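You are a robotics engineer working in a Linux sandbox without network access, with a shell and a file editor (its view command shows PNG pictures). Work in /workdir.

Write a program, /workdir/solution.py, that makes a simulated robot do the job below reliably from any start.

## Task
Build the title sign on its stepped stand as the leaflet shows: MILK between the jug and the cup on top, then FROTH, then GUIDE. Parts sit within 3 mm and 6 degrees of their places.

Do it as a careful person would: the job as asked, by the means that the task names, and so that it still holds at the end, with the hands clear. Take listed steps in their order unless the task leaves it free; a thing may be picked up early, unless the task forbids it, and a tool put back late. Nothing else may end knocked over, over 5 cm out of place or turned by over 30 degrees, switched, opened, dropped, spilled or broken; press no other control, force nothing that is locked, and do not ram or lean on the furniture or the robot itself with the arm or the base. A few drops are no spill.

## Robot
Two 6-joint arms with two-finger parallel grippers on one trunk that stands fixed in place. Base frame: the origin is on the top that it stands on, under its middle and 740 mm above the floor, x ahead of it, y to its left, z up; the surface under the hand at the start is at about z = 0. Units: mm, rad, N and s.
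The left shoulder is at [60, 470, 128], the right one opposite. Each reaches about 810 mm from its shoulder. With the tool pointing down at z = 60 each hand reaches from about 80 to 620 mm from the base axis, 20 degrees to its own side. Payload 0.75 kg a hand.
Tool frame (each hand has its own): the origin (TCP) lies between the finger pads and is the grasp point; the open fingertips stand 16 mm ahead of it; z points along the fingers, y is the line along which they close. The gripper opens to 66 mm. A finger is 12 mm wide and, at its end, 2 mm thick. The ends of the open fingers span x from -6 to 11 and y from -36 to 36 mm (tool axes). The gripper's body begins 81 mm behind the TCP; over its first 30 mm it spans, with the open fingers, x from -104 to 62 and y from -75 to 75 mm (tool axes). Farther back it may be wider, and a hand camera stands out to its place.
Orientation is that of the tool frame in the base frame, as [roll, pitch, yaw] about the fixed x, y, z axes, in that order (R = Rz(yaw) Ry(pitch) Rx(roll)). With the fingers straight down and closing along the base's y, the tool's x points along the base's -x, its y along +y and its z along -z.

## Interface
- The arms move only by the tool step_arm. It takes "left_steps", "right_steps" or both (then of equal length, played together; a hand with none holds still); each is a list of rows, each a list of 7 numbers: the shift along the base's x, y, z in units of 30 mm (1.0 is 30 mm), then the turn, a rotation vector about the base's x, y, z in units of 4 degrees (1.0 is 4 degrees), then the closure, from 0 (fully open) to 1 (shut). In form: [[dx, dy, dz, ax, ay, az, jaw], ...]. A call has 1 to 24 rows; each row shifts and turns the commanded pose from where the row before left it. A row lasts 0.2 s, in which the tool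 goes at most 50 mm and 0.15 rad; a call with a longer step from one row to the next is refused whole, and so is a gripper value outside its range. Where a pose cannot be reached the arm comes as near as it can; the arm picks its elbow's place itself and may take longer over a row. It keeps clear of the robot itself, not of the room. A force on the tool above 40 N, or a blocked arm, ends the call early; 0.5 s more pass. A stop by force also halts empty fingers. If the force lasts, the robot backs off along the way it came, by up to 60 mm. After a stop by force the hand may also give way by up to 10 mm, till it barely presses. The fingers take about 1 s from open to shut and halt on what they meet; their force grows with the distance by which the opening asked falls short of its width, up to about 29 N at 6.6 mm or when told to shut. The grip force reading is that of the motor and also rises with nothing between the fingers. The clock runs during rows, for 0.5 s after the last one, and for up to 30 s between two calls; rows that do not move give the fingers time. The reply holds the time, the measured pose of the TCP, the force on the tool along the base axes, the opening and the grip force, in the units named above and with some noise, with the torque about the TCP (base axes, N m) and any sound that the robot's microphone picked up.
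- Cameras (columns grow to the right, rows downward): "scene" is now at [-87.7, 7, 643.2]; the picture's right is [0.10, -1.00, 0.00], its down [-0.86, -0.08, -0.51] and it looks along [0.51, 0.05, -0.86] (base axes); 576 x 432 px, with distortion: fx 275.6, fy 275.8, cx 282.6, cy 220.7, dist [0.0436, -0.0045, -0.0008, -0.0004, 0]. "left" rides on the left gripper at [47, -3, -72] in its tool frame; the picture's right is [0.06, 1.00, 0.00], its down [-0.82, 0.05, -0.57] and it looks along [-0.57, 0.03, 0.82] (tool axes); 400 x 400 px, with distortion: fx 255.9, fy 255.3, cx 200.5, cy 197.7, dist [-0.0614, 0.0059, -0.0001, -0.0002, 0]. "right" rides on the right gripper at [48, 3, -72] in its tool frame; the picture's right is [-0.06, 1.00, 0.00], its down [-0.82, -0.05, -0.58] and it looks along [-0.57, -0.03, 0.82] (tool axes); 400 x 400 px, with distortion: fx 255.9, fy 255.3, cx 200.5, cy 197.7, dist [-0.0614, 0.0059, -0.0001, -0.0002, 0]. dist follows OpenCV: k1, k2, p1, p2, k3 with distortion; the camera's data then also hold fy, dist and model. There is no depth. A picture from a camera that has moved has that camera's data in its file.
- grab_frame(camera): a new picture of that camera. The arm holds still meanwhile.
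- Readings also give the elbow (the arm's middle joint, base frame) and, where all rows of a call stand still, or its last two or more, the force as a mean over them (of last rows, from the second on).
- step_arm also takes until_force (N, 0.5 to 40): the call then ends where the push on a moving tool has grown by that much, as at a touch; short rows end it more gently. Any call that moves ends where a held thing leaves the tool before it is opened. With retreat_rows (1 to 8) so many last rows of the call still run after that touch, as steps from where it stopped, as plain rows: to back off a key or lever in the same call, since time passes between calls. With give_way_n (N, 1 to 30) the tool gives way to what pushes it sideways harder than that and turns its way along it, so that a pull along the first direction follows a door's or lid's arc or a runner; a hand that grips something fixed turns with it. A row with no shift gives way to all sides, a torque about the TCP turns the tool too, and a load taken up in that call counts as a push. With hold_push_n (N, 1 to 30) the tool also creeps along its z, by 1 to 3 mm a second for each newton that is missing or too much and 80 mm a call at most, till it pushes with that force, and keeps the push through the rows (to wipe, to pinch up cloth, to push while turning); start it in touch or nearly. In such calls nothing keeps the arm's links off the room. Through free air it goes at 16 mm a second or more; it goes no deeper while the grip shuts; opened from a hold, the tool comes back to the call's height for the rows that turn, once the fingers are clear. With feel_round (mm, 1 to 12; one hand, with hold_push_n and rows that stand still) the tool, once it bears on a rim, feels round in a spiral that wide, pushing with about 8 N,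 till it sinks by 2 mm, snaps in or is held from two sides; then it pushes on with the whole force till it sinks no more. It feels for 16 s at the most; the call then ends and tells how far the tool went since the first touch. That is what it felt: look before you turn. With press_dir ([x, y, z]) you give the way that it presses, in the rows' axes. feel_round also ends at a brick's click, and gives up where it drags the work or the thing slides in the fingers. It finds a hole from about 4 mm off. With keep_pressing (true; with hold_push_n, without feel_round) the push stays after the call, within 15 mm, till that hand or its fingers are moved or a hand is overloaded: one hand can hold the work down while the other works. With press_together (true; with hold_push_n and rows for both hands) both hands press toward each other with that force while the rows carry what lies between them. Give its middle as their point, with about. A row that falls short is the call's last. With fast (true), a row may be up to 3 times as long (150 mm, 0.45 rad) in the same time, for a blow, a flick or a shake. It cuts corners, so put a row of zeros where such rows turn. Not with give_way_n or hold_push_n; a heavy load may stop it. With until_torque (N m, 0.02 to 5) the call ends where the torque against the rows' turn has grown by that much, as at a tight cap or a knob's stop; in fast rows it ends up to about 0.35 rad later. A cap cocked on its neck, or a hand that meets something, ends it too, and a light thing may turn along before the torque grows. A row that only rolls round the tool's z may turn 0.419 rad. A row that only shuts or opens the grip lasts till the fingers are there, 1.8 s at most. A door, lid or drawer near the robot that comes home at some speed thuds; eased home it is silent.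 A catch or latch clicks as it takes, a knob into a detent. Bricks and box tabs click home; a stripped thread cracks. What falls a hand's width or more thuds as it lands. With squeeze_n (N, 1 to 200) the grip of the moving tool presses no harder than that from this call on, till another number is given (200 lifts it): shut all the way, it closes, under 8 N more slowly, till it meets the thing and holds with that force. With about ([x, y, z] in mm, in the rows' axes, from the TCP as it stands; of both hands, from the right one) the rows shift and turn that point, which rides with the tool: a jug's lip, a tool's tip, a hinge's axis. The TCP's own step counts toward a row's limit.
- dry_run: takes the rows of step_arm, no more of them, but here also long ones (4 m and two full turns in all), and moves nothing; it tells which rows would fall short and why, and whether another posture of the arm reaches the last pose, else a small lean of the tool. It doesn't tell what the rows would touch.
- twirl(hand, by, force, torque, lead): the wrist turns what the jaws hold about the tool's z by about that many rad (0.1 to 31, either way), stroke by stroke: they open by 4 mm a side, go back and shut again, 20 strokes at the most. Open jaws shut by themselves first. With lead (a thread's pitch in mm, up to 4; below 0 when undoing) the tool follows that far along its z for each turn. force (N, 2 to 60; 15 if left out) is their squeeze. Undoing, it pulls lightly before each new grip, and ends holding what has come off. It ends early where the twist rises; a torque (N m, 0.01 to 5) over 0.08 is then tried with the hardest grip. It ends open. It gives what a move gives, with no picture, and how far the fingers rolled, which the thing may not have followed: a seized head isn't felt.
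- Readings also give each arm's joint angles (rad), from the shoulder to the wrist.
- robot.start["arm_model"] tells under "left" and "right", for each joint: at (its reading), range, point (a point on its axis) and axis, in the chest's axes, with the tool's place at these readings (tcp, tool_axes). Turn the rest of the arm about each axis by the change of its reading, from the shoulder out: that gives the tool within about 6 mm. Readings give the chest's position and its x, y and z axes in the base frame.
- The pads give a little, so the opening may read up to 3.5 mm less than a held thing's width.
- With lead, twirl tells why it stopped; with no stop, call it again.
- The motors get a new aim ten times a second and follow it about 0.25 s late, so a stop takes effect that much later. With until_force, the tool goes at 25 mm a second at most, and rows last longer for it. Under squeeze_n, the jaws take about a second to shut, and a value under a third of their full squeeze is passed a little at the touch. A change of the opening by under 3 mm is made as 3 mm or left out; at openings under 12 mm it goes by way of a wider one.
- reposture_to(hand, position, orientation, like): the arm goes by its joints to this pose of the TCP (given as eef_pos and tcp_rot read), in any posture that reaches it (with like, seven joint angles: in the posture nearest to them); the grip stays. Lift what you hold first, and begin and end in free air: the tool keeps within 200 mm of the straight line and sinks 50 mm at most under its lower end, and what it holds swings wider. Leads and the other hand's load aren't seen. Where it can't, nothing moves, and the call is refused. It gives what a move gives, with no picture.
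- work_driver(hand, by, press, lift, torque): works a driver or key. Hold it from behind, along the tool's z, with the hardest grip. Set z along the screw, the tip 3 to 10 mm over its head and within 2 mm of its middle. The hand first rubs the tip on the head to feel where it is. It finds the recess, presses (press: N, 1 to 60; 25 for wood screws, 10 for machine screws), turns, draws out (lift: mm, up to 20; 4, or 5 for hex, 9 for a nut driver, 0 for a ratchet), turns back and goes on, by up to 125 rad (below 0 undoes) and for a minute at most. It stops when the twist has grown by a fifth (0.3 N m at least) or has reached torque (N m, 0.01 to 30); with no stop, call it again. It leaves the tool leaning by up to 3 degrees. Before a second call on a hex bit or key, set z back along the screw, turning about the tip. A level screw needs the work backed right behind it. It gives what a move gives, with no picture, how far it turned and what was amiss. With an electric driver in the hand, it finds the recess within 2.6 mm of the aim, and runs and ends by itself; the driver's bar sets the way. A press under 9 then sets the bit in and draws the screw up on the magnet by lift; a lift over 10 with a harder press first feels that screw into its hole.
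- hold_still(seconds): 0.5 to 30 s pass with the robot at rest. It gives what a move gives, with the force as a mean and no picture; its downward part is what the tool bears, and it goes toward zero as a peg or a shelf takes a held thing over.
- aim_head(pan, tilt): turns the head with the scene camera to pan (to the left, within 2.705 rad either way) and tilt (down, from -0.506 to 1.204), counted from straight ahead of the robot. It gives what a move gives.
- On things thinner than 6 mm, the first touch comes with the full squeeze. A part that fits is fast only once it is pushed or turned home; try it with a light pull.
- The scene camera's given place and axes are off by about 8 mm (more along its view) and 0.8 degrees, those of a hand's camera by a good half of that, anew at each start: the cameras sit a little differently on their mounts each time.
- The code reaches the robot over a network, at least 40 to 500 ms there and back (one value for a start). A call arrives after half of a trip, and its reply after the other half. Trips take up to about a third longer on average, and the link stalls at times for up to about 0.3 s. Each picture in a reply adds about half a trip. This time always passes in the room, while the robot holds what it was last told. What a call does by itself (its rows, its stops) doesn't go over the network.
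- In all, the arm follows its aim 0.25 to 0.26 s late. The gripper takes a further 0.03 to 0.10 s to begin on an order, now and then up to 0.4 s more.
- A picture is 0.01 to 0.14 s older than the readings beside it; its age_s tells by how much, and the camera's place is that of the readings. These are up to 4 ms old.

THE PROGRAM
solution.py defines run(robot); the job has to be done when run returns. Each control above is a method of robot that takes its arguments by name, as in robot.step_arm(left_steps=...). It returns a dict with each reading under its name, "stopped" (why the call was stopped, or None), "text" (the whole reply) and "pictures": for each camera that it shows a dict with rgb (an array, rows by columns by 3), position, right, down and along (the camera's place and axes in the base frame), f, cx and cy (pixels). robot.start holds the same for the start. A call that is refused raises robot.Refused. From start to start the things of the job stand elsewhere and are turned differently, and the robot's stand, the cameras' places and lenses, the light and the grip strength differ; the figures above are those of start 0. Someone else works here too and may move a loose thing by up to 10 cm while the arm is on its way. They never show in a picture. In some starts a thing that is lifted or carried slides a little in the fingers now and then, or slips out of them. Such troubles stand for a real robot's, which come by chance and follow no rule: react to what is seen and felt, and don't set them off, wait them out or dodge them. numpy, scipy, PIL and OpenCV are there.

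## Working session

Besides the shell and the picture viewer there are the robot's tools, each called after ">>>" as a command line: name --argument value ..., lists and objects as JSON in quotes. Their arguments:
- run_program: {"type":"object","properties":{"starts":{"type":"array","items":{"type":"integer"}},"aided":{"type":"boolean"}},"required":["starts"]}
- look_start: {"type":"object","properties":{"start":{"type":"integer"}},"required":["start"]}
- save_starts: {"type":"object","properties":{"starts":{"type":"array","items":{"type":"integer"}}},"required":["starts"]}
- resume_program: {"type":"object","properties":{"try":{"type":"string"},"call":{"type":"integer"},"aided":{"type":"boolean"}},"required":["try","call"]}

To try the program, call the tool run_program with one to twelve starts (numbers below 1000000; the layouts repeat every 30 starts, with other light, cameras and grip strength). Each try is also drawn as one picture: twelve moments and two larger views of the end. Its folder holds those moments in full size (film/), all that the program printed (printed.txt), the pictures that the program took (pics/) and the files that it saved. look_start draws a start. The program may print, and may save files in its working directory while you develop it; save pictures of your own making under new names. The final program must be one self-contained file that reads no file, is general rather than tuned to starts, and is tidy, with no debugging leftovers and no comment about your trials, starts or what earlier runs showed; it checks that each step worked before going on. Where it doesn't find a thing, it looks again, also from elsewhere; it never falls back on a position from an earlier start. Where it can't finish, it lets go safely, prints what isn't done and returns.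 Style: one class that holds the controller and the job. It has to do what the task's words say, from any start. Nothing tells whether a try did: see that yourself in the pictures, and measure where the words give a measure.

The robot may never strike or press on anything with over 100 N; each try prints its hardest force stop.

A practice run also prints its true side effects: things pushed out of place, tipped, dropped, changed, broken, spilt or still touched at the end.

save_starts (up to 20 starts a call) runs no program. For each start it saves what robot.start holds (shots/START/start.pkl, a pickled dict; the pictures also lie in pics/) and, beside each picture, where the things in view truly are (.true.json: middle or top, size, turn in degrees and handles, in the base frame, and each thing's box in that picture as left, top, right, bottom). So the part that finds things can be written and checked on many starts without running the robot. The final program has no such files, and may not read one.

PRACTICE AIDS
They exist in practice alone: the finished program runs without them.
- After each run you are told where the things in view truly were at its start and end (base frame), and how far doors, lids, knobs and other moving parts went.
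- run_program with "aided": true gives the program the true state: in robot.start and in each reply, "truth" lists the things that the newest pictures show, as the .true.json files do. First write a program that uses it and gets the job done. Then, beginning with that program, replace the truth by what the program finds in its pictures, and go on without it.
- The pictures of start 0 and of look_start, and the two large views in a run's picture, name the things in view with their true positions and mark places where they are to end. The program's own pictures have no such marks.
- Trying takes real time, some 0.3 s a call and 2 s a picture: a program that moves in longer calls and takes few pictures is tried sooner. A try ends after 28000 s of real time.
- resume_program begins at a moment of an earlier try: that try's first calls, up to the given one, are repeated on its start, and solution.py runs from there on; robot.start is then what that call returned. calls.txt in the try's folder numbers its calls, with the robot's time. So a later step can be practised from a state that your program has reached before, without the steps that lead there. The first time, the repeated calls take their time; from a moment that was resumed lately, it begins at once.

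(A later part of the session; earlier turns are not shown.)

```bash
cd /workdir && cat src/a_geometry.py src/b_shapes.py
```

```text
"""Builds the MILK / FROTH / GUIDE sign on its stepped stand.

The head camera gives a rough map of the table. The hand cameras refine it by
fitting the edges of known shapes, and the same fits calibrate the arms. Each
part is looked at before it is taken, in the hand, and after it is put down.

Lengths are in mm. A pose is a 4 x 4 matrix. A part's x runs to the reader's
right, its y away from the reader and its z up.
"""
from collections import Counter
from functools import lru_cache
from itertools import product
from types import SimpleNamespace as Record

import cv2
import numpy as np
from numpy.linalg import inv, norm
from scipy.optimize import least_squares, linear_sum_assignment
from scipy.spatial.transform import Rotation

DEG = np.pi / 180
UP = np.array([0, 0, 1.0])


# ---------------------------------------------------------------- poses

def unit(v):
    return v / np.maximum(norm(v, axis=-1, keepdims=True), 1e-9)


def rot(vector):
    return cv2.Rodrigues(np.array(vector, float))[0]


def frame(place=(0, 0, 0), axes=None):
    pose = np.eye(4)
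    pose[:3, 3] = place
    if axes is not None:
        pose[:3, :3] = axes
    return pose


def turn(x=0, y=0, z=0):
    """A pure turn by a rotation vector in degrees."""
    return frame(axes=rot((x * DEG, y * DEG, z * DEG)))


def shift(x=0, y=0, z=0):
    return frame((x, y, z))


def level(x, y, z, yaw):
    return shift(x, y, z) @ turn(z=yaw)


def heading(pose):
    return np.arctan2(pose[1, 0], pose[0, 0]) / DEG


def apply(pose, points):
    return np.asarray(points) @ pose[:3, :3].T + pose[:3, 3]


def nudge(pose, step):
    """Shifts a pose and turns it about its own origin, in the outer axes."""
    return frame(pose[:3, 3] + step[:3], rot(step[3:]) @ pose[:3, :3])


def gap(to, start):
    """The nudge that takes start to `to`."""
    spin = Rotation.from_matrix(to[:3, :3] @ start[:3, :3].T).as_rotvec()
    return np.r_[to[:3, 3] - start[:3, 3], spin]


def apart(a, b):
    """Distance and angle (degrees) between two poses."""
    step = gap(a, b)
    return norm(step[:3]), norm(step[3:]) / DEG


def spread(pose, place, angle):
    """Covariance of a nudge, from deviations (mm, degrees) in the pose's axes."""
    axes = np.kron(np.eye(2), pose[:3, :3])
    sigma = np.r_[np.broadcast_to(place, 3), np.broadcast_to(angle, 3) * DEG]
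    return axes * sigma ** 2 @ axes.T


def lattice(*axes):
    return np.stack(np.meshgrid(*axes, indexing='ij'), -1).reshape(-1, len(axes))


def steps(reach, step):
    count = int(round(reach / step))
    return np.arange(-count, count + 1) * float(step)


# ---------------------------------------------------------------- shapes

def rect(u, v, width, height):
    return [(u + a * width / 2, v + b * height / 2)
            for a, b in ((-1, -1), (1, -1), (1, 1), (-1, 1))]


def arc(u, v, a, b, start=0, end=360, count=16):
    t = np.linspace(start, end, count, endpoint=abs(end - start) < 360) * DEG
    return list(zip(u + a * np.cos(t), v + b * np.sin(t)))


def mirrored(half, middle=()):
    return half + list(middle) + [(-x, z) for x, z in half[::-1]]


FOOT, TAB, THICK = 4, 11, 12
RAIL_HEIGHT, RACK_HEIGHT, PEG_X, SLOT_PITCH, RACK_PITCH = 16, 20, 128, 41, 46
STEP_SEATS = ((47, 106), (-5, 60), (-57, 14))
ROWS = (('jug', 'M', 'I', 'L', 'K', 'cup'), tuple('FROTH'), tuple('GUIDE'))
GLYPHS = {
    'D': [[(-15, 42), (-15, 0)] + arc(-2, 21, 17, 21, -90, 90, 11),
          [(-7, 34), (-7, 8)] + arc(-2, 21, 9, 13, -90, 90, 11)],
    'E': [[(-13, 42), (-13, 0), (14, 0), (14, 8), (-5, 8), (-5, 17), (10, 17),
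           (10, 25), (-5, 25), (-5, 34), (14, 34), (14, 42)]],
    'F': [[(-13, 42), (-13, 0), (-5, 0), (-5, 17), (10, 17), (10, 25), (-5, 25),
           (-5, 34), (14, 34), (14, 42)]],
    'G': [arc(0, 21, 16.3, 21, 47, 316, 17)
          + [(16, 8), (16, 23), (1, 23), (1, 15), (7.4, 15)]
          + arc(0, 21, 8, 13.2, 320, 47, 15)],
    'H': [mirrored([(7, 17), (7, 0), (15, 0), (15, 42), (7, 42), (7, 25)])],
    'I': [mirrored([(9, 0), (9, 8), (4, 8), (4, 34), (9, 34), (9, 42)])],
    'K': [[(-15, 0), (-7, 0), (-7, 14.2), (-3.3, 17), (7.3, 0), (16.8, 0), (2.2, 24),
           (16.4, 42), (6.4, 42), (-7, 26.3), (-7, 42), (-15, 42)]],
    'L': [[(-13, 0), (14, 0), (14, 8), (-5, 8), (-5, 42), (-13, 42)]],
    'M': [mirrored([(1.8, 8), (9, 24.5), (9, 0), (17, 0), (17, 42), (8, 42)], [(0, 24)])],
    'O': [arc(0, 21, 16.2, 21, count=24), arc(0, 21, 8, 13.2, count=20)],
    'R': [[(-15, 42), (-15, 0), (-7, 0), (-7, 16.4), (-2.3, 16.4), (6.5, 0), (15.8, 0),
           (6.5, 17.6)] + arc(1.1, 29.2, 13.2, 12.8, -50, 90, 8),
          [(-7, 34.1), (-7, 24.3)] + arc(1.1, 29.2, 4.9, 4.9, -90, 90, 8)],
    'T': [mirrored([(4, 0), (4, 34), (15, 34), (15, 42)])],
    'U': [[(-15, 42)] + arc(0, 14.7, 15, 14.7, 180, 360, 13) + [(15, 42), (7, 42)]
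          + arc(0, 14.7, 7, 6.9, 360, 180, 9) + [(-7, 42)]],
    'jug': [[(-16, 0), (7, 0), (6.6, 10), (17, 15), (17, 36), (3, 36), (2.7, 40),
             (-4.8, 40), (-17.3, 42), (-12.3, 31)],
            [(4, 32), (12.8, 32), (12.9, 17.5), (5.5, 13.7)]],
    'cup': [[(-14, 0), (2, 0), (4, 2.5), (-0.4, 3.7), (3, 9.7), (8, 9.5), (12, 10.7),
             (15.8, 13.8), (16.8, 18), (15.8, 22.2), (12.5, 25.8), (8, 27), (5, 27),
             (5, 30), (-17, 30), (-16, 12), (-11.7, 3.7), (-16, 2.5)],
            [(4.6, 23), (8, 23), (11.6, 21.4), (12.7, 18), (11.4, 15), (8, 13.5),
             (4.1, 13.7)]],
}
SYMMETRIC = tuple('HIMOTU')
PAINTED = {'white': [kind for kind in GLYPHS if len(kind) == 1], 'orange': ['jug', 'cup']}
INVENTORY = Counter(sum(ROWS, ()), stand=1, leaflet=1, rack=2, rail5=2, rail6=1)
PRISM_AXES = {'x': np.eye(3)[[1, 2, 0]], 'y': np.eye(3)[[0, 2, 1]], 'z': np.eye(3)}


def prism(loops, axis, start, end, paint):
    """An outline with holes, drawn out along an axis."""
    rings = []
    for number, loop in enumerate(loops):
        a = np.array(loop, float)
        b = np.roll(a, -1, 0)
        anticlockwise = np.sum(a[:, 0] * b[:, 1] - a[:, 1] * b[:, 0]) > 0
        rings.append(a if anticlockwise == (number == 0) else a[::-1])
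    a = np.vstack(rings)
    return Record(rings=rings, a=a, b=np.vstack([np.roll(r, -1, 0) for r in rings]),
                  axes=PRISM_AXES[axis], paint=paint,
                  low=np.r_[a.min(0), start], high=np.r_[a.max(0), end])


def inside(solid, points):
    """Which points of the prism's plane lie on its material."""
    a, b = solid.a, solid.b
    u, v = points[:, :1], points[:, 1:2]
    rise = np.where(b[:, 1] == a[:, 1], 1e-9, b[:, 1] - a[:, 1])
    crossing = a[:, 0] + (v - a[:, 1]) * (b[:, 0] - a[:, 0]) / rise
    return (((a[:, 1] > v) != (b[:, 1] > v)) & (u < crossing)).sum(1) % 2 == 1


SHARP, HOLLOW, ROUNDED = range(3)


def make_shape(prisms, spacing, boxes=None):
    """Samples the edges of a set of prisms, and boxes them for clearance tests."""
    rows = []

    def add(solid, p, q, normal_a, normal_b, kind):
        length = norm(q - p)
        count = max(1, int(round(length / spacing - 0.01)))
        for t in (np.arange(count) + 0.5) / count:
            vectors = np.array([p + t * (q - p), (q - p) / length, normal_a, normal_b])
            rows.append(np.r_[(vectors @ solid.axes).ravel(), kind, length / count])

    for solid in prisms:
        start, end = solid.low[2], solid.high[2]
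        for ring in solid.rings:
            way = unit(np.roll(ring, -1, 0) - ring)
            normal = np.c_[way[:, 1], -way[:, 0], np.zeros(len(way))]
            for i, (p, q) in enumerate(zip(ring, np.roll(ring, -1, 0))):
                for depth, facing in ((start, -1), (end, 1)):
                    add(solid, np.r_[p, depth], np.r_[q, depth], normal[i],
                        (0, 0, facing), SHARP)
                convex = way[i - 1, 0] * way[i, 1] > way[i - 1, 1] * way[i, 0]
                smooth = way[i - 1] @ way[i] > 0.85
                if convex or not smooth:
                    add(solid, np.r_[p, start], np.r_[p, end], normal[i - 1], normal[i],
                        ROUNDED if smooth else SHARP if convex else HOLLOW)
    rows = np.array(rows)
    if boxes is None:
        boxes = [(solid.low @ solid.axes, solid.high @ solid.axes) for solid in prisms]
    boxes = np.array(boxes, float)
    low, high = boxes[:, 0].min(0), boxes[:, 1].max(0)
    return Record(prisms=prisms, points=rows[:, :3], ways=rows[:, 3:6],
                  normal_a=rows[:, 6:9], normal_b=rows[:, 9:12], kind=rows[:, 12],
                  span=rows[:, 13], boxes=boxes, low=low, high=high, middle=(low + high) / 2,
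                  radius=norm(high - low) / 2)


def piece_shape(name):
    loops = [[(x, z + FOOT) for x, z in loop] for loop in GLYPHS[name]]
    half = THICK / 2
    return make_shape([prism(loops, 'y', -half, half, 'white' if len(name) == 1 else 'orange'),
                       prism([rect(0, 0, 34, THICK)], 'z', 0, FOOT, 'tan'),
                       prism([rect(0, 0, 18, 8)], 'z', -TAB, 0, 'tan')], 1.5)


def slot_x(index, count):
    return (index - (count - 1) / 2) * SLOT_PITCH


def rail_shape(count):
    holes = [rect(slot_x(i, count), 0, 19, 9) for i in range(count)]
    holes += [arc(x, 0, 4.7, 4.7) for x in (-PEG_X, PEG_X)]
    return make_shape([prism([rect(0, 0, 280, 27.8)] + holes, 'z', 0.3, RAIL_HEIGHT, 'tan')], 2.5)


RACK_SEATS = [((i - 1.5) * RACK_PITCH, y) for y in (28, -28) for i in range(4)]


def rack_shape():
    holes = [rect(x, y, 20.6, 10.2) for x, y in RACK_SEATS]
    return make_shape([prism([rect(0, 0, 188, 92)] + holes, 'z', 2, RACK_HEIGHT, 'grey')], 3)


def stand_shape():
    side = [(-78, 2), (78, 2), (78, 106), (26, 106), (26, 60), (-26, 60), (-26, 14), (-78, 14)]
    prisms = [prism([side], 'x', -142, 142, 'brown')]
    boxes = [((-142, front, 0), (142, 78, top)) for front, top in ((26, 106), (-26, 60), (-78, 14))]
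    for (y, z), x in product(STEP_SEATS, (-PEG_X, PEG_X)):
        prisms.append(prism([arc(x, y, 4, 4)], 'z', z, z + 11.5, 'tan'))
        boxes.append(((x - 4, y - 4, z), (x + 4, y + 4, z + 12)))
    return make_shape(prisms, 3, boxes)


def leaflet_shape():
    """The leaflet leaning back on its riser; the origin lies under its lower edge."""
    sheet = [(0, 106), (3, 106), (154, 365), (151, 366)]
    boxes = [((-221, -8, 0), (221, 210, 102))]
    backs = (0, 4, 8, 13, 18, 24, 32, 42, 55, 70, 90, 115, 151)
    boxes += [((-212, a, 100), (212, 190, 106 + 1.73 * b)) for a, b in zip(backs, backs[1:])]
    return make_shape([prism([sheet], 'x', -210, 210, 'paper'),
                       prism([rect(0, 101, 440, 212)], 'z', 0, 100, 'green')], 5, boxes)


SHAPES = {name: piece_shape(name) for name in GLYPHS}
SHAPES.update(rail5=rail_shape(5), rail6=rail_shape(6), rack=rack_shape(), stand=stand_shape(),
              leaflet=leaflet_shape())


def make_thing(kind, pose, parent=None):
    """A thing on the map. It is carried along when its parent is moved."""
    return Record(kind=kind, shape=SHAPES[kind], pose=pose, parent=parent, state=None)


def obstacle(pose, *boxes):
    """Something to keep clear of, given as boxes."""
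    boxes = np.array(boxes, float)
    return Record(kind='obstacle', pose=pose,
                  shape=Record(boxes=boxes, low=boxes[:, 0].min(0), high=boxes[:, 1].max(0)))


def ancestry(thing):
    while thing is not None:
        yield thing
        thing = thing.parent


def among(thing, things):
    return any(thing is other for other in things)


def middle(thing):
    return apply(thing.pose, thing.shape.middle)
```

View /workdir/tmp/end0.jpg

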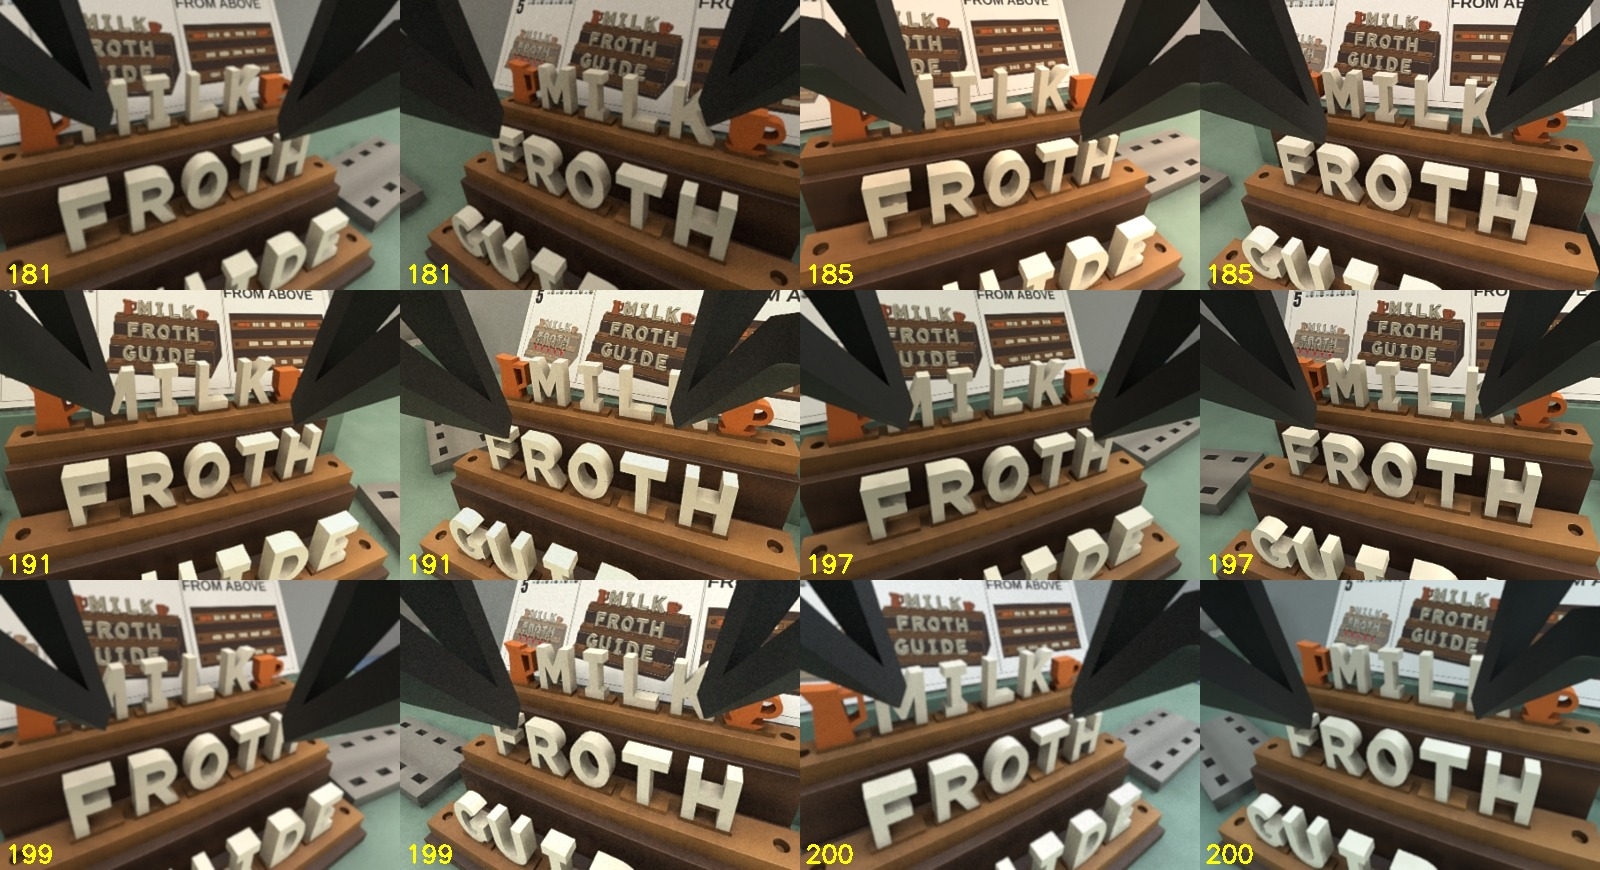

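View /workdir/tmp/end1.jpg

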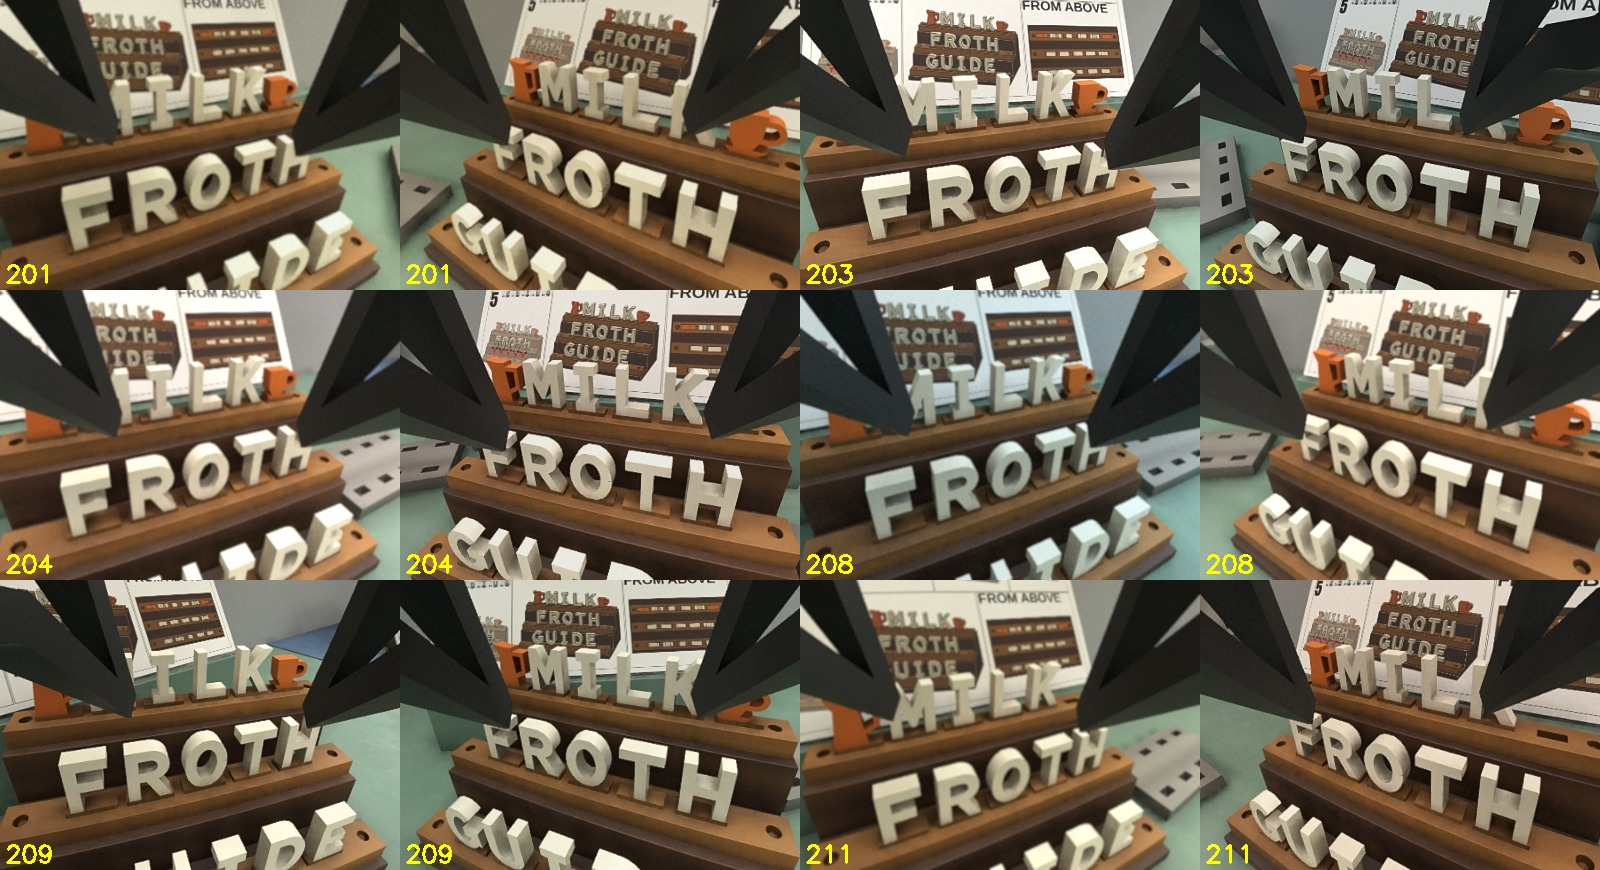

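```bash
cd /workdir && grep -n -B14 -A6 "did not close" runs/030_start203/log.txt | cut -c1-200 | head -120
```

```text
161-     press1 [ 0.  0. -2.] -> [-0.6 -0.2  0.8 -0.1 -0.1  0.2]
162-  view 49 l insert_piece c146 t311 sc 0.76 [-0.   0.1  0.1 -0.   0.   0. ] low:
163-  view 50 l release c150 t316 sc 0.80 [-0.1 -0.2 -0.1  0.  -0.1 -0. ] low:
164-     misfit I 0.78 [ 0.  0. -0.  0. -0.  0.] False
165-PLAN c150 t316 (0, 3) L right spot (215 0 11 y30 t0) cost 37.5 f0 lean 15 at [-9.  0. 40.] cpu 1.8
166-     take L right (497 -280 20 y-98 t0) w8 cost 20.5 
167-  view 51 r take c154 t330 sc 0.80 [ 0.3 -0.3  0.1 -0.   0.   0. ] low:
168-     confirm L 0.73 -> 0.73 own 0.73
169-     settle [-0.5  1.8 -0.9] 1
170-  view 52 r take c156 t333 sc 0.81 [ 0.3 -0.1  0.2 -0.   0.   0. ] low:
171-     confirm L 0.66 -> 0.66 own 0.66
172-     settle [-0.5 -1.  -0.3] 1
173-     settle [-0.3  1.   0.6] 1
174-     shut 6.8
175:PRINT Setback: the fingers did not close on the L
176-  view 53 h head_survey c165 t350 sc 0.74 [-0.1  0.4 -0.2 -0.   0.  -0. ] low:
177-  view 54 h head_survey c167 t352 sc 0.75 [ 0.3 -0.1  0.1 -0.   0.1 -0.1] low:
178-  view 55 h head_survey c169 t355 sc 0.74 [-0.  -0.3  0.3  0.  -0.1  0. ] low:
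179-PLAN c169 t355 (0, 3) L right spot (215 0 11 y0 t0) cost 41.1 f0 lean 30 at [-9.  0. 40.] cpu 1.6
180-     take L right (497 -280 20 y-101 t0) w8 cost 20.5 
181-  view 56 r take c171 t361 sc 0.87 [-0.  -0.1  0.2 -0.1 -0.   0.1] low:
182-     confirm L 0.92 -> 0.92 own 0.92
183-     settle [-0.1  1.1 -0.5] 1
184-  view 57 r take c173 t363 sc 0.90 [-0.1 -0.2  0.2 -0.   0.1  0. ] low:
185-     confirm L 0.92 -> 0.92 own 0.92
186-     settle [-0.8  0.5 -0.3] 1
187-     settle [ 0.3  0.  -0.4] 2
188-     shut 6.8
189:PRINT Setback: the fingers did not close on the L
190-  view 58 h head_survey c182 t377 sc 0.74 [-0.1  0.1 -0.2 -0.   0.  -0. ] low:
191-  view 59 h head_survey c184 t380 sc 0.76 [ 0.2 -0.3  0.1 -0.   0.1 -0.1] low:
192-  view 60 h head_survey c186 t382 sc 0.75 [ 0.  -0.4  0.3  0.  -0.1  0. ] low:
193-PLAN c186 t382 (0, 3) L right spot (215 0 11 y0 t0) cost 43.8 f0 lean 30 at [-9.  0. 40.] cpu 1.6
194-     take L right (497 -280 20 y-101 t0) w8 cost 20.5 
195-  view 61 r take c189 t392 sc 0.76 [ 0.3  0.1  0.7 -0.   0.  -0. ] low:
196-     confirm L 0.66 -> 0.66 own 0.66
197-     settle [-0.6  1.2 -0.5] 1
198-  view 62 r take c191 t394 sc 0.80 [ 0.  -0.4 -0.1 -0.   0.   0. ] low:
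199-     confirm L 0.75 -> 0.75 own 0.75
200-     settle [-0.8 -0.1  0.6] 1
201-     settle [ 1. -0.  1.] 3
202-     shut 6.8
203:PRINT Setback: the fingers did not close on the L
204-  view 63 h head_survey c202 t413 sc 0.74 [-0.1  0.2 -0.4 -0.   0.  -0. ] low:
205-  view 64 h head_survey c204 t415 sc 0.76 [ 0.1 -0.3 -0.  -0.   0.1 -0. ] low:
206-  view 65 h head_survey c206 t418 sc 0.75 [-0.1 -0.4  0.1  0.  -0.1  0. ] low:
207-PLAN c206 t418 (0, 3) L right final cost 44.2 f1 lean 39 at [-10.   0.  39.] cpu 1.0
208-     take L right (497 -280 20 y-102 t0) w12 cost 26.5 
209-  view 66 r take c208 t425 sc 0.86 [ 0.2 -0.   0.2  0.   0.  -0. ] low:
```

```bash
cd /workdir && grep -n -B14 -A12 "STOP" runs/030_start204/log.txt | cut -c1-220 | head -80; cat t72.py; cat harness.py; cat dd.py
```

```text
353-  view 104 r take c477 t639 sc 0.82 [ 0.1 -0.3 -0.   0.   0.  -0. ] low:
354-     confirm R 0.82 -> 0.82 own 0.82
355-     settle [-1.2  1.2 -0.8] 1
356-  view 105 r take c479 t641 sc 0.82 [ 0.  -0.2 -0.3  0.1 -0.  -0. ] low:
357-     confirm R 0.79 -> 0.79 own 0.79
358-     settle [-0.4 -0.1 -0.5] 1
359-     settle [ 1.  -0.1  0.5] 1
360-     shut 32.8
361-  view 106 r take c484 t646 sc 0.82 [ 0.  -0.1 -0.1 -0.  -0.  -0. ] low:
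362-     held 0.78 [-0.  -0.2  0.2 -0.3 -0.1  0.4]
363-  view 107 r set_down c486 t650 sc 0.76 [-0.2 -0.  -0.   0.1 -0.1  0. ] low:
364-     held 0.74 [ 0.   0.   0.  -0.1 -0.   0. ]
365-     settle [ 0.1 -0.1  0.6] 1
366-     press1 [ 0. -6.  0.] -> [-0.4 -0.2 -0.   0.1  0.3  0. ]
367:STOP call 489 stopped in row 1 (right hand): the force on the tool passed its limit at 40 N (the readings are from after the stop); the commanded pose is now the me
368-     TEXT stops so far: 1, the hardest at 40 N
369-     TEXT stopped in row 1 (right hand): the force on the tool passed its limit at 40 N (the readings are from after the stop); the commanded pose is now the measured one
370-PRINT Setback: the arm was stopped: stopped in row 1 (right hand): the force on the tool passed its limit at 40 N (the readings are from after the stop); the commanded pose is now the measured one
371-     TEXT stops so far: 1, the hardest at 40 N
372-     TEXT stops so far: 1, the hardest at 40 N
373-  view 108 h head_survey c494 t664 sc 0.77 [-0.3  0.2  0.3  0.   0.   0. ] low:
374-  view 109 h head_survey c496 t666 sc 0.78 [-0.3  0.  -0.1 -0.  -0.   0. ] low:
375-  view 110 h head_survey c498 t669 sc 0.78 [ 0.5 -0.1  0.4 -0.   0.  -0. ] low:
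376-PLAN c508 t669 (1, 1) R right spot (110 -175 11 y0 t0) cost 40.7 f0 lean 45 at [ 0. -1.  0.] cpu 3.5
377-     take R right (109 -105 6 y-60 t90) w34 cost 12.0 
378-     TEXT stops so far: 1, the hardest at 40 N
379-  view 111 r take c510 t680 sc 0.77 [-0.7 -0.2  0.1 -0.  -0.  -0. ] low:
from harness import *
import time,types
for f in ('029_start151/v025','029_start151/v194','028_start121/v030'):
    s,v=Dev.load('runs/%s.pkl'%f,types.SimpleNamespace(dry_run=lambda **k:{'text':''})); s.__class__=SignBuilder
    part=s.all_of('cup')[0]; t0=time.time()
    w=s.ways(s.resting_cost,product(s.arms,grips_for('cup')+rough_grips(part,True),[part],[part.pose]),None); print(f,len(w),[round(float(x.cost),1) for x in w[:22:7]],'%.0fs'%(time.time()-t0))
from core import *
import core
exec(open('/workdir/devpart.py').read())
core.grips_for=grips_for; core.make_view=make_view
import glob,types
def kind_of(name):
    if name.startswith('letter'): return name[-1].upper()
    for k,v in (('jug','jug'),('cup picture','cup'),('five-slot','rail5'),('six-slot','rail6'),('sign stand','stand'),('rack','rack')):
        if k in name: return v
def truth_things(items):
    out=[]
    for t in items:
        k=kind_of(t['name'])
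        if not k or t['size'][0] not in(34,280,284,188): continue
        c=np.array(t['centre']); R=turn(z=t['yaw'])@turn(x=t['tilt'] if t['tilt']>60 else 0)
        if k in GLYPHS: P=frame(c)@R@shift(z=(11-t['size'][2]/2))
        else: P=level(c[0],c[1],t['foot_top_z'][0],t['yaw'])
        out.append((k,P))
    return out
def seed(n):
    st=pickle.load(open('/workdir/shots/%d/start.pkl'%n,'rb')); s=Dev(types.SimpleNamespace(start=st,calls=0,time=0,dry_run=lambda **k:{'text':''})); seen=[]
    for f in glob.glob('/workdir/shots/%d/pics/*.true.json'%n):
        d=json.load(open(f))
        for k,P in truth_things(d['things']):
            if all(apart(P,Q)[0]>3 for _,Q in seen): seen.append((k,P))
    for names in ('DEFGHIIK','LMO_TU__'):
        k,P=next((k,P) for k,P in seen if k in names and k!='I' and len(k)==1)
        R=P@inv(shift(*RACK_SEATS[names.index(k)],20)); R[2,3]=0
        seen.append(('rack',R))
        for k,q in zip(names.replace('O_','OR' if not any(k=='R' for k,_ in seen) and n%3 else 'O_'),RACK_SEATS):
            if k!='_' and all(apart(R@shift(*q,20),Q)[0]>8 for _,Q in seen): seen.append((k,R@shift(*q,20)))
    for k,P in seen: SignBuilder.put_on_map(s,make_thing(k,P),P,1,1)
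    v=make_view(st['pictures']['scene']); learn_table_tint(s.head,v); sc,P=s.locate_leaflet(v); SignBuilder.put_on_map(s,make_thing('leaflet',P),P,1,1)
    return s,v
"""dd.py cols size RUN:idx,idx ...  (prefix r = raw picture)"""
import sys,cv2,glob
from harness import *
sz=int(sys.argv[2]); ims=[]
for a in sys.argv[3:]:
    r,idx=a.split(':'); run=glob.glob('/workdir/runs/'+r)[0]
    for i in idx.split(','):
        if i[0]=='r':
            s,v=Dev.load(f'{run}/v{int(i[1:]):03d}.pkl'); im=draw(v,[])
        else: im=cv2.imread(f'{run}/d{int(i):03d}.jpg')
        ims.append(cv2.resize(im,(sz,sz),interpolation=cv2.INTER_AREA))
grid(ims,int(sys.argv[1]))
```

```bash
cd /workdir && for r in 028_start121 029_start151 030_start181 030_start211; do echo == $r; grep -n -A14 "take cup" runs/$r/log.txt | cut -c1-170 | head -34; done; sed -n 486,491p runs/030_start204/calls.txt | cut -c1-300
```

```text
== 028_start121
80:     take cup right (511 -280 11 y-103 t0) w38 cost 45.9 ROUGH
81-  view 29 r take c72 t198 sc 0.63 [-0.3 -0.6  0.2  0.  -0.  -0. ] low: stand 0.31/30
82-     confirm cup 0.57 -> 0.58 own 0.58
83-     settle [-0.9  0.3 -2.1] 1
84-  view 30 r take c74 t200 sc 0.56 [-0.2 -0.3  0.5 -0.  -0.  -0. ] low:
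85-     confirm cup 0.52 -> 0.52 own 0.52
86-     settle [-0.1 -0.8  0.3] 1
87-     settle [0.9 0.1 0.3] 1
88-     shut 35.8
89-  view 31 r take c79 t206 sc 0.28 [ 0.  0.  0.  0.  0. -0.] low: stand 0.28/27
90-  view 32 r set_down c96 t217 sc 0.92 [-0.5  0.2 -0.  -0.   0.  -0.1] low:
91-     settle [ 0.4  0.2 -0.2] 2
92-     press1 [-0.  0. 10.] -> [-1.6  0.8 11.  -0.   0.   0.3]
93-     press1 [-0.  0.  3.] -> [-1.8  0.4  4.5  0.  -0.1  0.5]
94-     press1 [-0.  0. -4.] -> [-2.3  2.7  1.9  0.4  0.4 -0.1]
== 029_start151
60:     take cup right (513 -279 11 y-102 t0) w37 cost 45.5 ROUGH
61-  view 24 r take c57 t164 sc 0.72 [-0.5 -0.4  0.6  0.1  0.   0. ] low: stand 0.45/45
62-     confirm cup 0.64 -> 0.64 own 0.64
63-     settle [ 0.1 -1.5 -0.3] 1
64-  view 25 r take c59 t165 sc 0.72 [-0.1 -0.2  0.4  0.  -0.  -0. ] low:
65-     confirm cup 0.67 -> 0.67 own 0.67
66-     settle [ 0.6 -0.   0.6] 1
67-PRINT Setback: something is in the way of the hand
68-  view 26 h head_survey c67 t177 sc 0.78 [ 0.1  0.1  0.2 -0.  -0.  -0. ] low: cup 0.46/29
69-  view 27 h head_survey c69 t179 sc 0.78 [-0.2  0.   0.3 -0.  -0.   0. ] low:
70-  view 28 h head_survey c71 t182 sc 0.80 [ 0.2  0.1  0.3  0.  -0.   0. ] low:
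71-PRINT Setback: the cup cannot be reached
72-PLAN c71 t182 (2, None) rail5 right final cost 0.0 f1 lean 0 at [0. 0. 5.] cpu 0.8
73-     take rail5 right (119 -104 0 y-101 t0) w28 cost 0.0 
74-  view 29 r take c73 t194 sc 0.82 [ 0.7  0.2 -0.3  0.   0.1  0.1] low:
--
624:     take cup right (513 -279 11 y-103 t0) w37 cost 45.6 ROUGH
625-  view 193 r take c616 t1113 sc 0.69 [ 0.1 -0.   0.2 -0.  -0.   0. ] low: stand 0.45/44
626-     confirm cup 0.68 -> 0.68 own 0.68
627-     settle [-0.1  1.3  0.8] 1
628-  view 194 r take c618 t1114 sc 0.68 [-0.  -0.1  0.3  0.1 -0.   0. ] low:
629-     confirm cup 0.66 -> 0.66 own 0.66
630-     settle [-0.3 -0.1  0.4] 1
631-     settle [ 0.3 -0.1  0.7] 1
632-     shut 35.8
633-  view 195 r take c623 t1120 sc 0.24 [ 0.  0.  0. -0.  0.  0.] low: stand 0.24/35
634-     settle [-0.1  1.6 -1.5] 1
635-     press1 [ 0. -0. 10.] -> [-2.2  0.9 11.   0.1  0.1  0.2]
636-     press1 [ 0. -0.  3.] -> [-2.   1.3  3.9  0.1 -0.   0.1]
637-     press1 [ 0. -0. -4.] -> [-2.4  2.7  0.5  0.6  0.4 -0.3]
638-  view 198 h head_survey c636 t1147 sc 0.70 [ 0.3  0.2  0.4 -0.  -0.  -0. ] low:
--
652:     take cup right (212 2 11 y1 t0) w12 cost 0.2 
653-  view 206 r take c654 t1188 sc 0.75 [ 0.2  0.1  0.2  0.   0.  -0. ] low:
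== 030_start181
56:     take cup right (512 -282 11 y-103 t0) w37 cost 47.3 ROUGH
57-  view 21 r take c53 t180 sc 0.69 [-0.2 -0.5  0.6 -0.   0.  -0. ] low:
58-     confirm cup 0.64 -> 0.64 own 0.64
59-     settle [-1.7  0.2 -0.6] 1
60-  view 22 r take c55 t182 sc 0.66 [-0.2 -0.1  0.4 -0.   0.  -0.1] low:
61-     confirm cup 0.61 -> 0.61 own 0.61
62-     settle [ 1.7 -0.8  0.9] 1
63-     settle [1.1 0.1 0.3] 2
64-     shut 35.2
65-  view 23 r take c61 t190 sc 0.47 [ 0.1 -0.1 -0.1  0.   0.   0. ] low: stand 0.47/30
66-  view 24 r set_down c79 t202 sc 0.90 [-0.2 -0.1 -0.2  0.1 -0.   0. ] low:
67-     settle [1.5 0.9 1.6] 1
68-     press1 [ 0.  0. 10.] -> [-1.   0.5 10.4 -0.1 -0.  -0. ]
69-     press1 [0. 0. 3.] -> [-1.6  0.2  2.6  0.   0.  -0. ]
70-STOP call 83 stopped in row 3 (right hand): the held thing left the tool; the commanded pose is now the measured one
--
326:     take cup right (187 -159 17 y-132 t90) w12 cost 4.7 
327-  view 103 r take c350 t692 sc 0.77 [ 0.1  0.2  0.2 -0.   0.  -0. ] low:
328-     confirm cup 0.73 -> 0.73 own 0.73
329-     settle [ 0.3 -0.7 -1.6] 1
330-  view 104 r take c352 t694 sc 0.74 [ 0.1  0.1  0.1 -0.   0.  -0. ] low:
331-     confirm cup 0.71 -> 0.71 own 0.71
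332-     settle [ 0.3 -0.7  2.2] 0
333-     settle [ 0.7 -0.5 -0.8] 1
334-     shut 10.9
335-     held 0.70 [ 0.4 -0.1 -0.2 -0.1  0.7 -0. ]
336-  view 106 r set_down c358 t706 sc 0.71 [ 0. -0.  0. -0.  0. -0.] low: rail6 0.47/82
337-     held 0.65 [ 0.1 -0.1  0.1 -0.2 -0.5 -0.2]
338-     settle [ 0.7 -0.   0.4] 1
339-     press1 [-0.  0. -6.] -> [ 1.5  1.   0.6  0.4 -0.4  0.1]
340-  view 107 r release c364 t716 sc 0.73 [ 0.1 -0.2  0.  -0.   0.   0.1] low:
--
343:     take cup right (217 1 11 y-0 t0) w12 cost 0.2 
344-  view 108 r take c366 t721 sc 0.74 [-0.3 -0.1  0.4  0.  -0.  -0.1] low:
== 030_start211
56:     take cup right (510 -280 11 y-103 t0) w37 cost 47.1 ROUGH
57-  view 21 r take c51 t171 sc 0.79 [-0.4  0.   0.4  0.  -0.  -0. ] low:
58-     confirm cup 0.70 -> 0.70 own 0.70
59-     settle [-0.7  0.3 -0.3] 1
60-  view 22 r take c53 t173 sc 0.78 [-0.1 -0.1  0.4 -0.  -0.  -0.1] low:
61-     confirm cup 0.68 -> 0.68 own 0.68
62-     settle [ 0.7 -0.8  0.2] 1
63-     settle [-0.6 -0.2  0.3] 1
64-     shut 0.0
65-PRINT Setback: the fingers did not close on the cup
66-  view 23 h head_survey c61 t185 sc 0.81 [-0.1  0.1 -0.1 -0.   0.   0. ] low: cup 0.18/37
67-  view 24 h head_survey c63 t188 sc 0.81 [-0.5  0.   0.2 -0.   0.  -0. ] low: cup 0.24/39
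68-  view 25 h head_survey c65 t190 sc 0.83 [ 0.3  0.1  0.3  0.  -0.   0. ] low: cup 0.22/48
69:     take cup right (510 -280 11 y-103 t0) w37 cost 44.4 ROUGH
70-  view 26 r take c68 t228 sc 0.77 [-0.4  0.4  0.5  0.1  0.1 -0. ] low: cup 0.02/102
71-     confirm cup 0.02 -> 0.02 own 0.02
72-PRINT Setback: the cup is not where it was
73-  view 27 h head_survey c73 t239 sc 0.82 [-0.1  0.1 -0.3  0.   0.   0. ] low:
74-  view 28 h head_survey c75 t241 sc 0.82 [-0.4 -0.1  0.1 -0.   0.  -0. ] low:
75-  view 29 h head_survey c77 t243 sc 0.84 [ 0.2  0.1  0.2  0.  -0.   0. ] low:
76-PLAN c77 t243 (2, None) rail5 right final cost 0.0 f1 lean 0 at [0. 0. 5.] cpu 0.7
77-     take rail5 right (117 -104 0 y-101 t0) w28 cost 0.0 
78-  view 30 r take c79 t249 sc 0.84 [ 0.2 -0.1 -0.4  0.1  0.1  0. ] low:
79-     confirm rail5 0.78 -> 0.78 own 0.78
80-     settle [ 0.2 -0.  -0.4] 1
81-  view 31 r take c81 t251 sc 0.85 [ 0.  -0.2 -0.2  0.1  0.  -0. ] low:
82-     confirm rail5 0.80 -> 0.80 own 0.80
83-     settle [ 0.2 -0.2  3.4] 0
486 650.6 s grab_frame
487 652.6 s step_arm
488 654.3 s step_arm
489 655.1 s step_arm
490 656.8 s step_arm
491 657.7 s reposture_to
```

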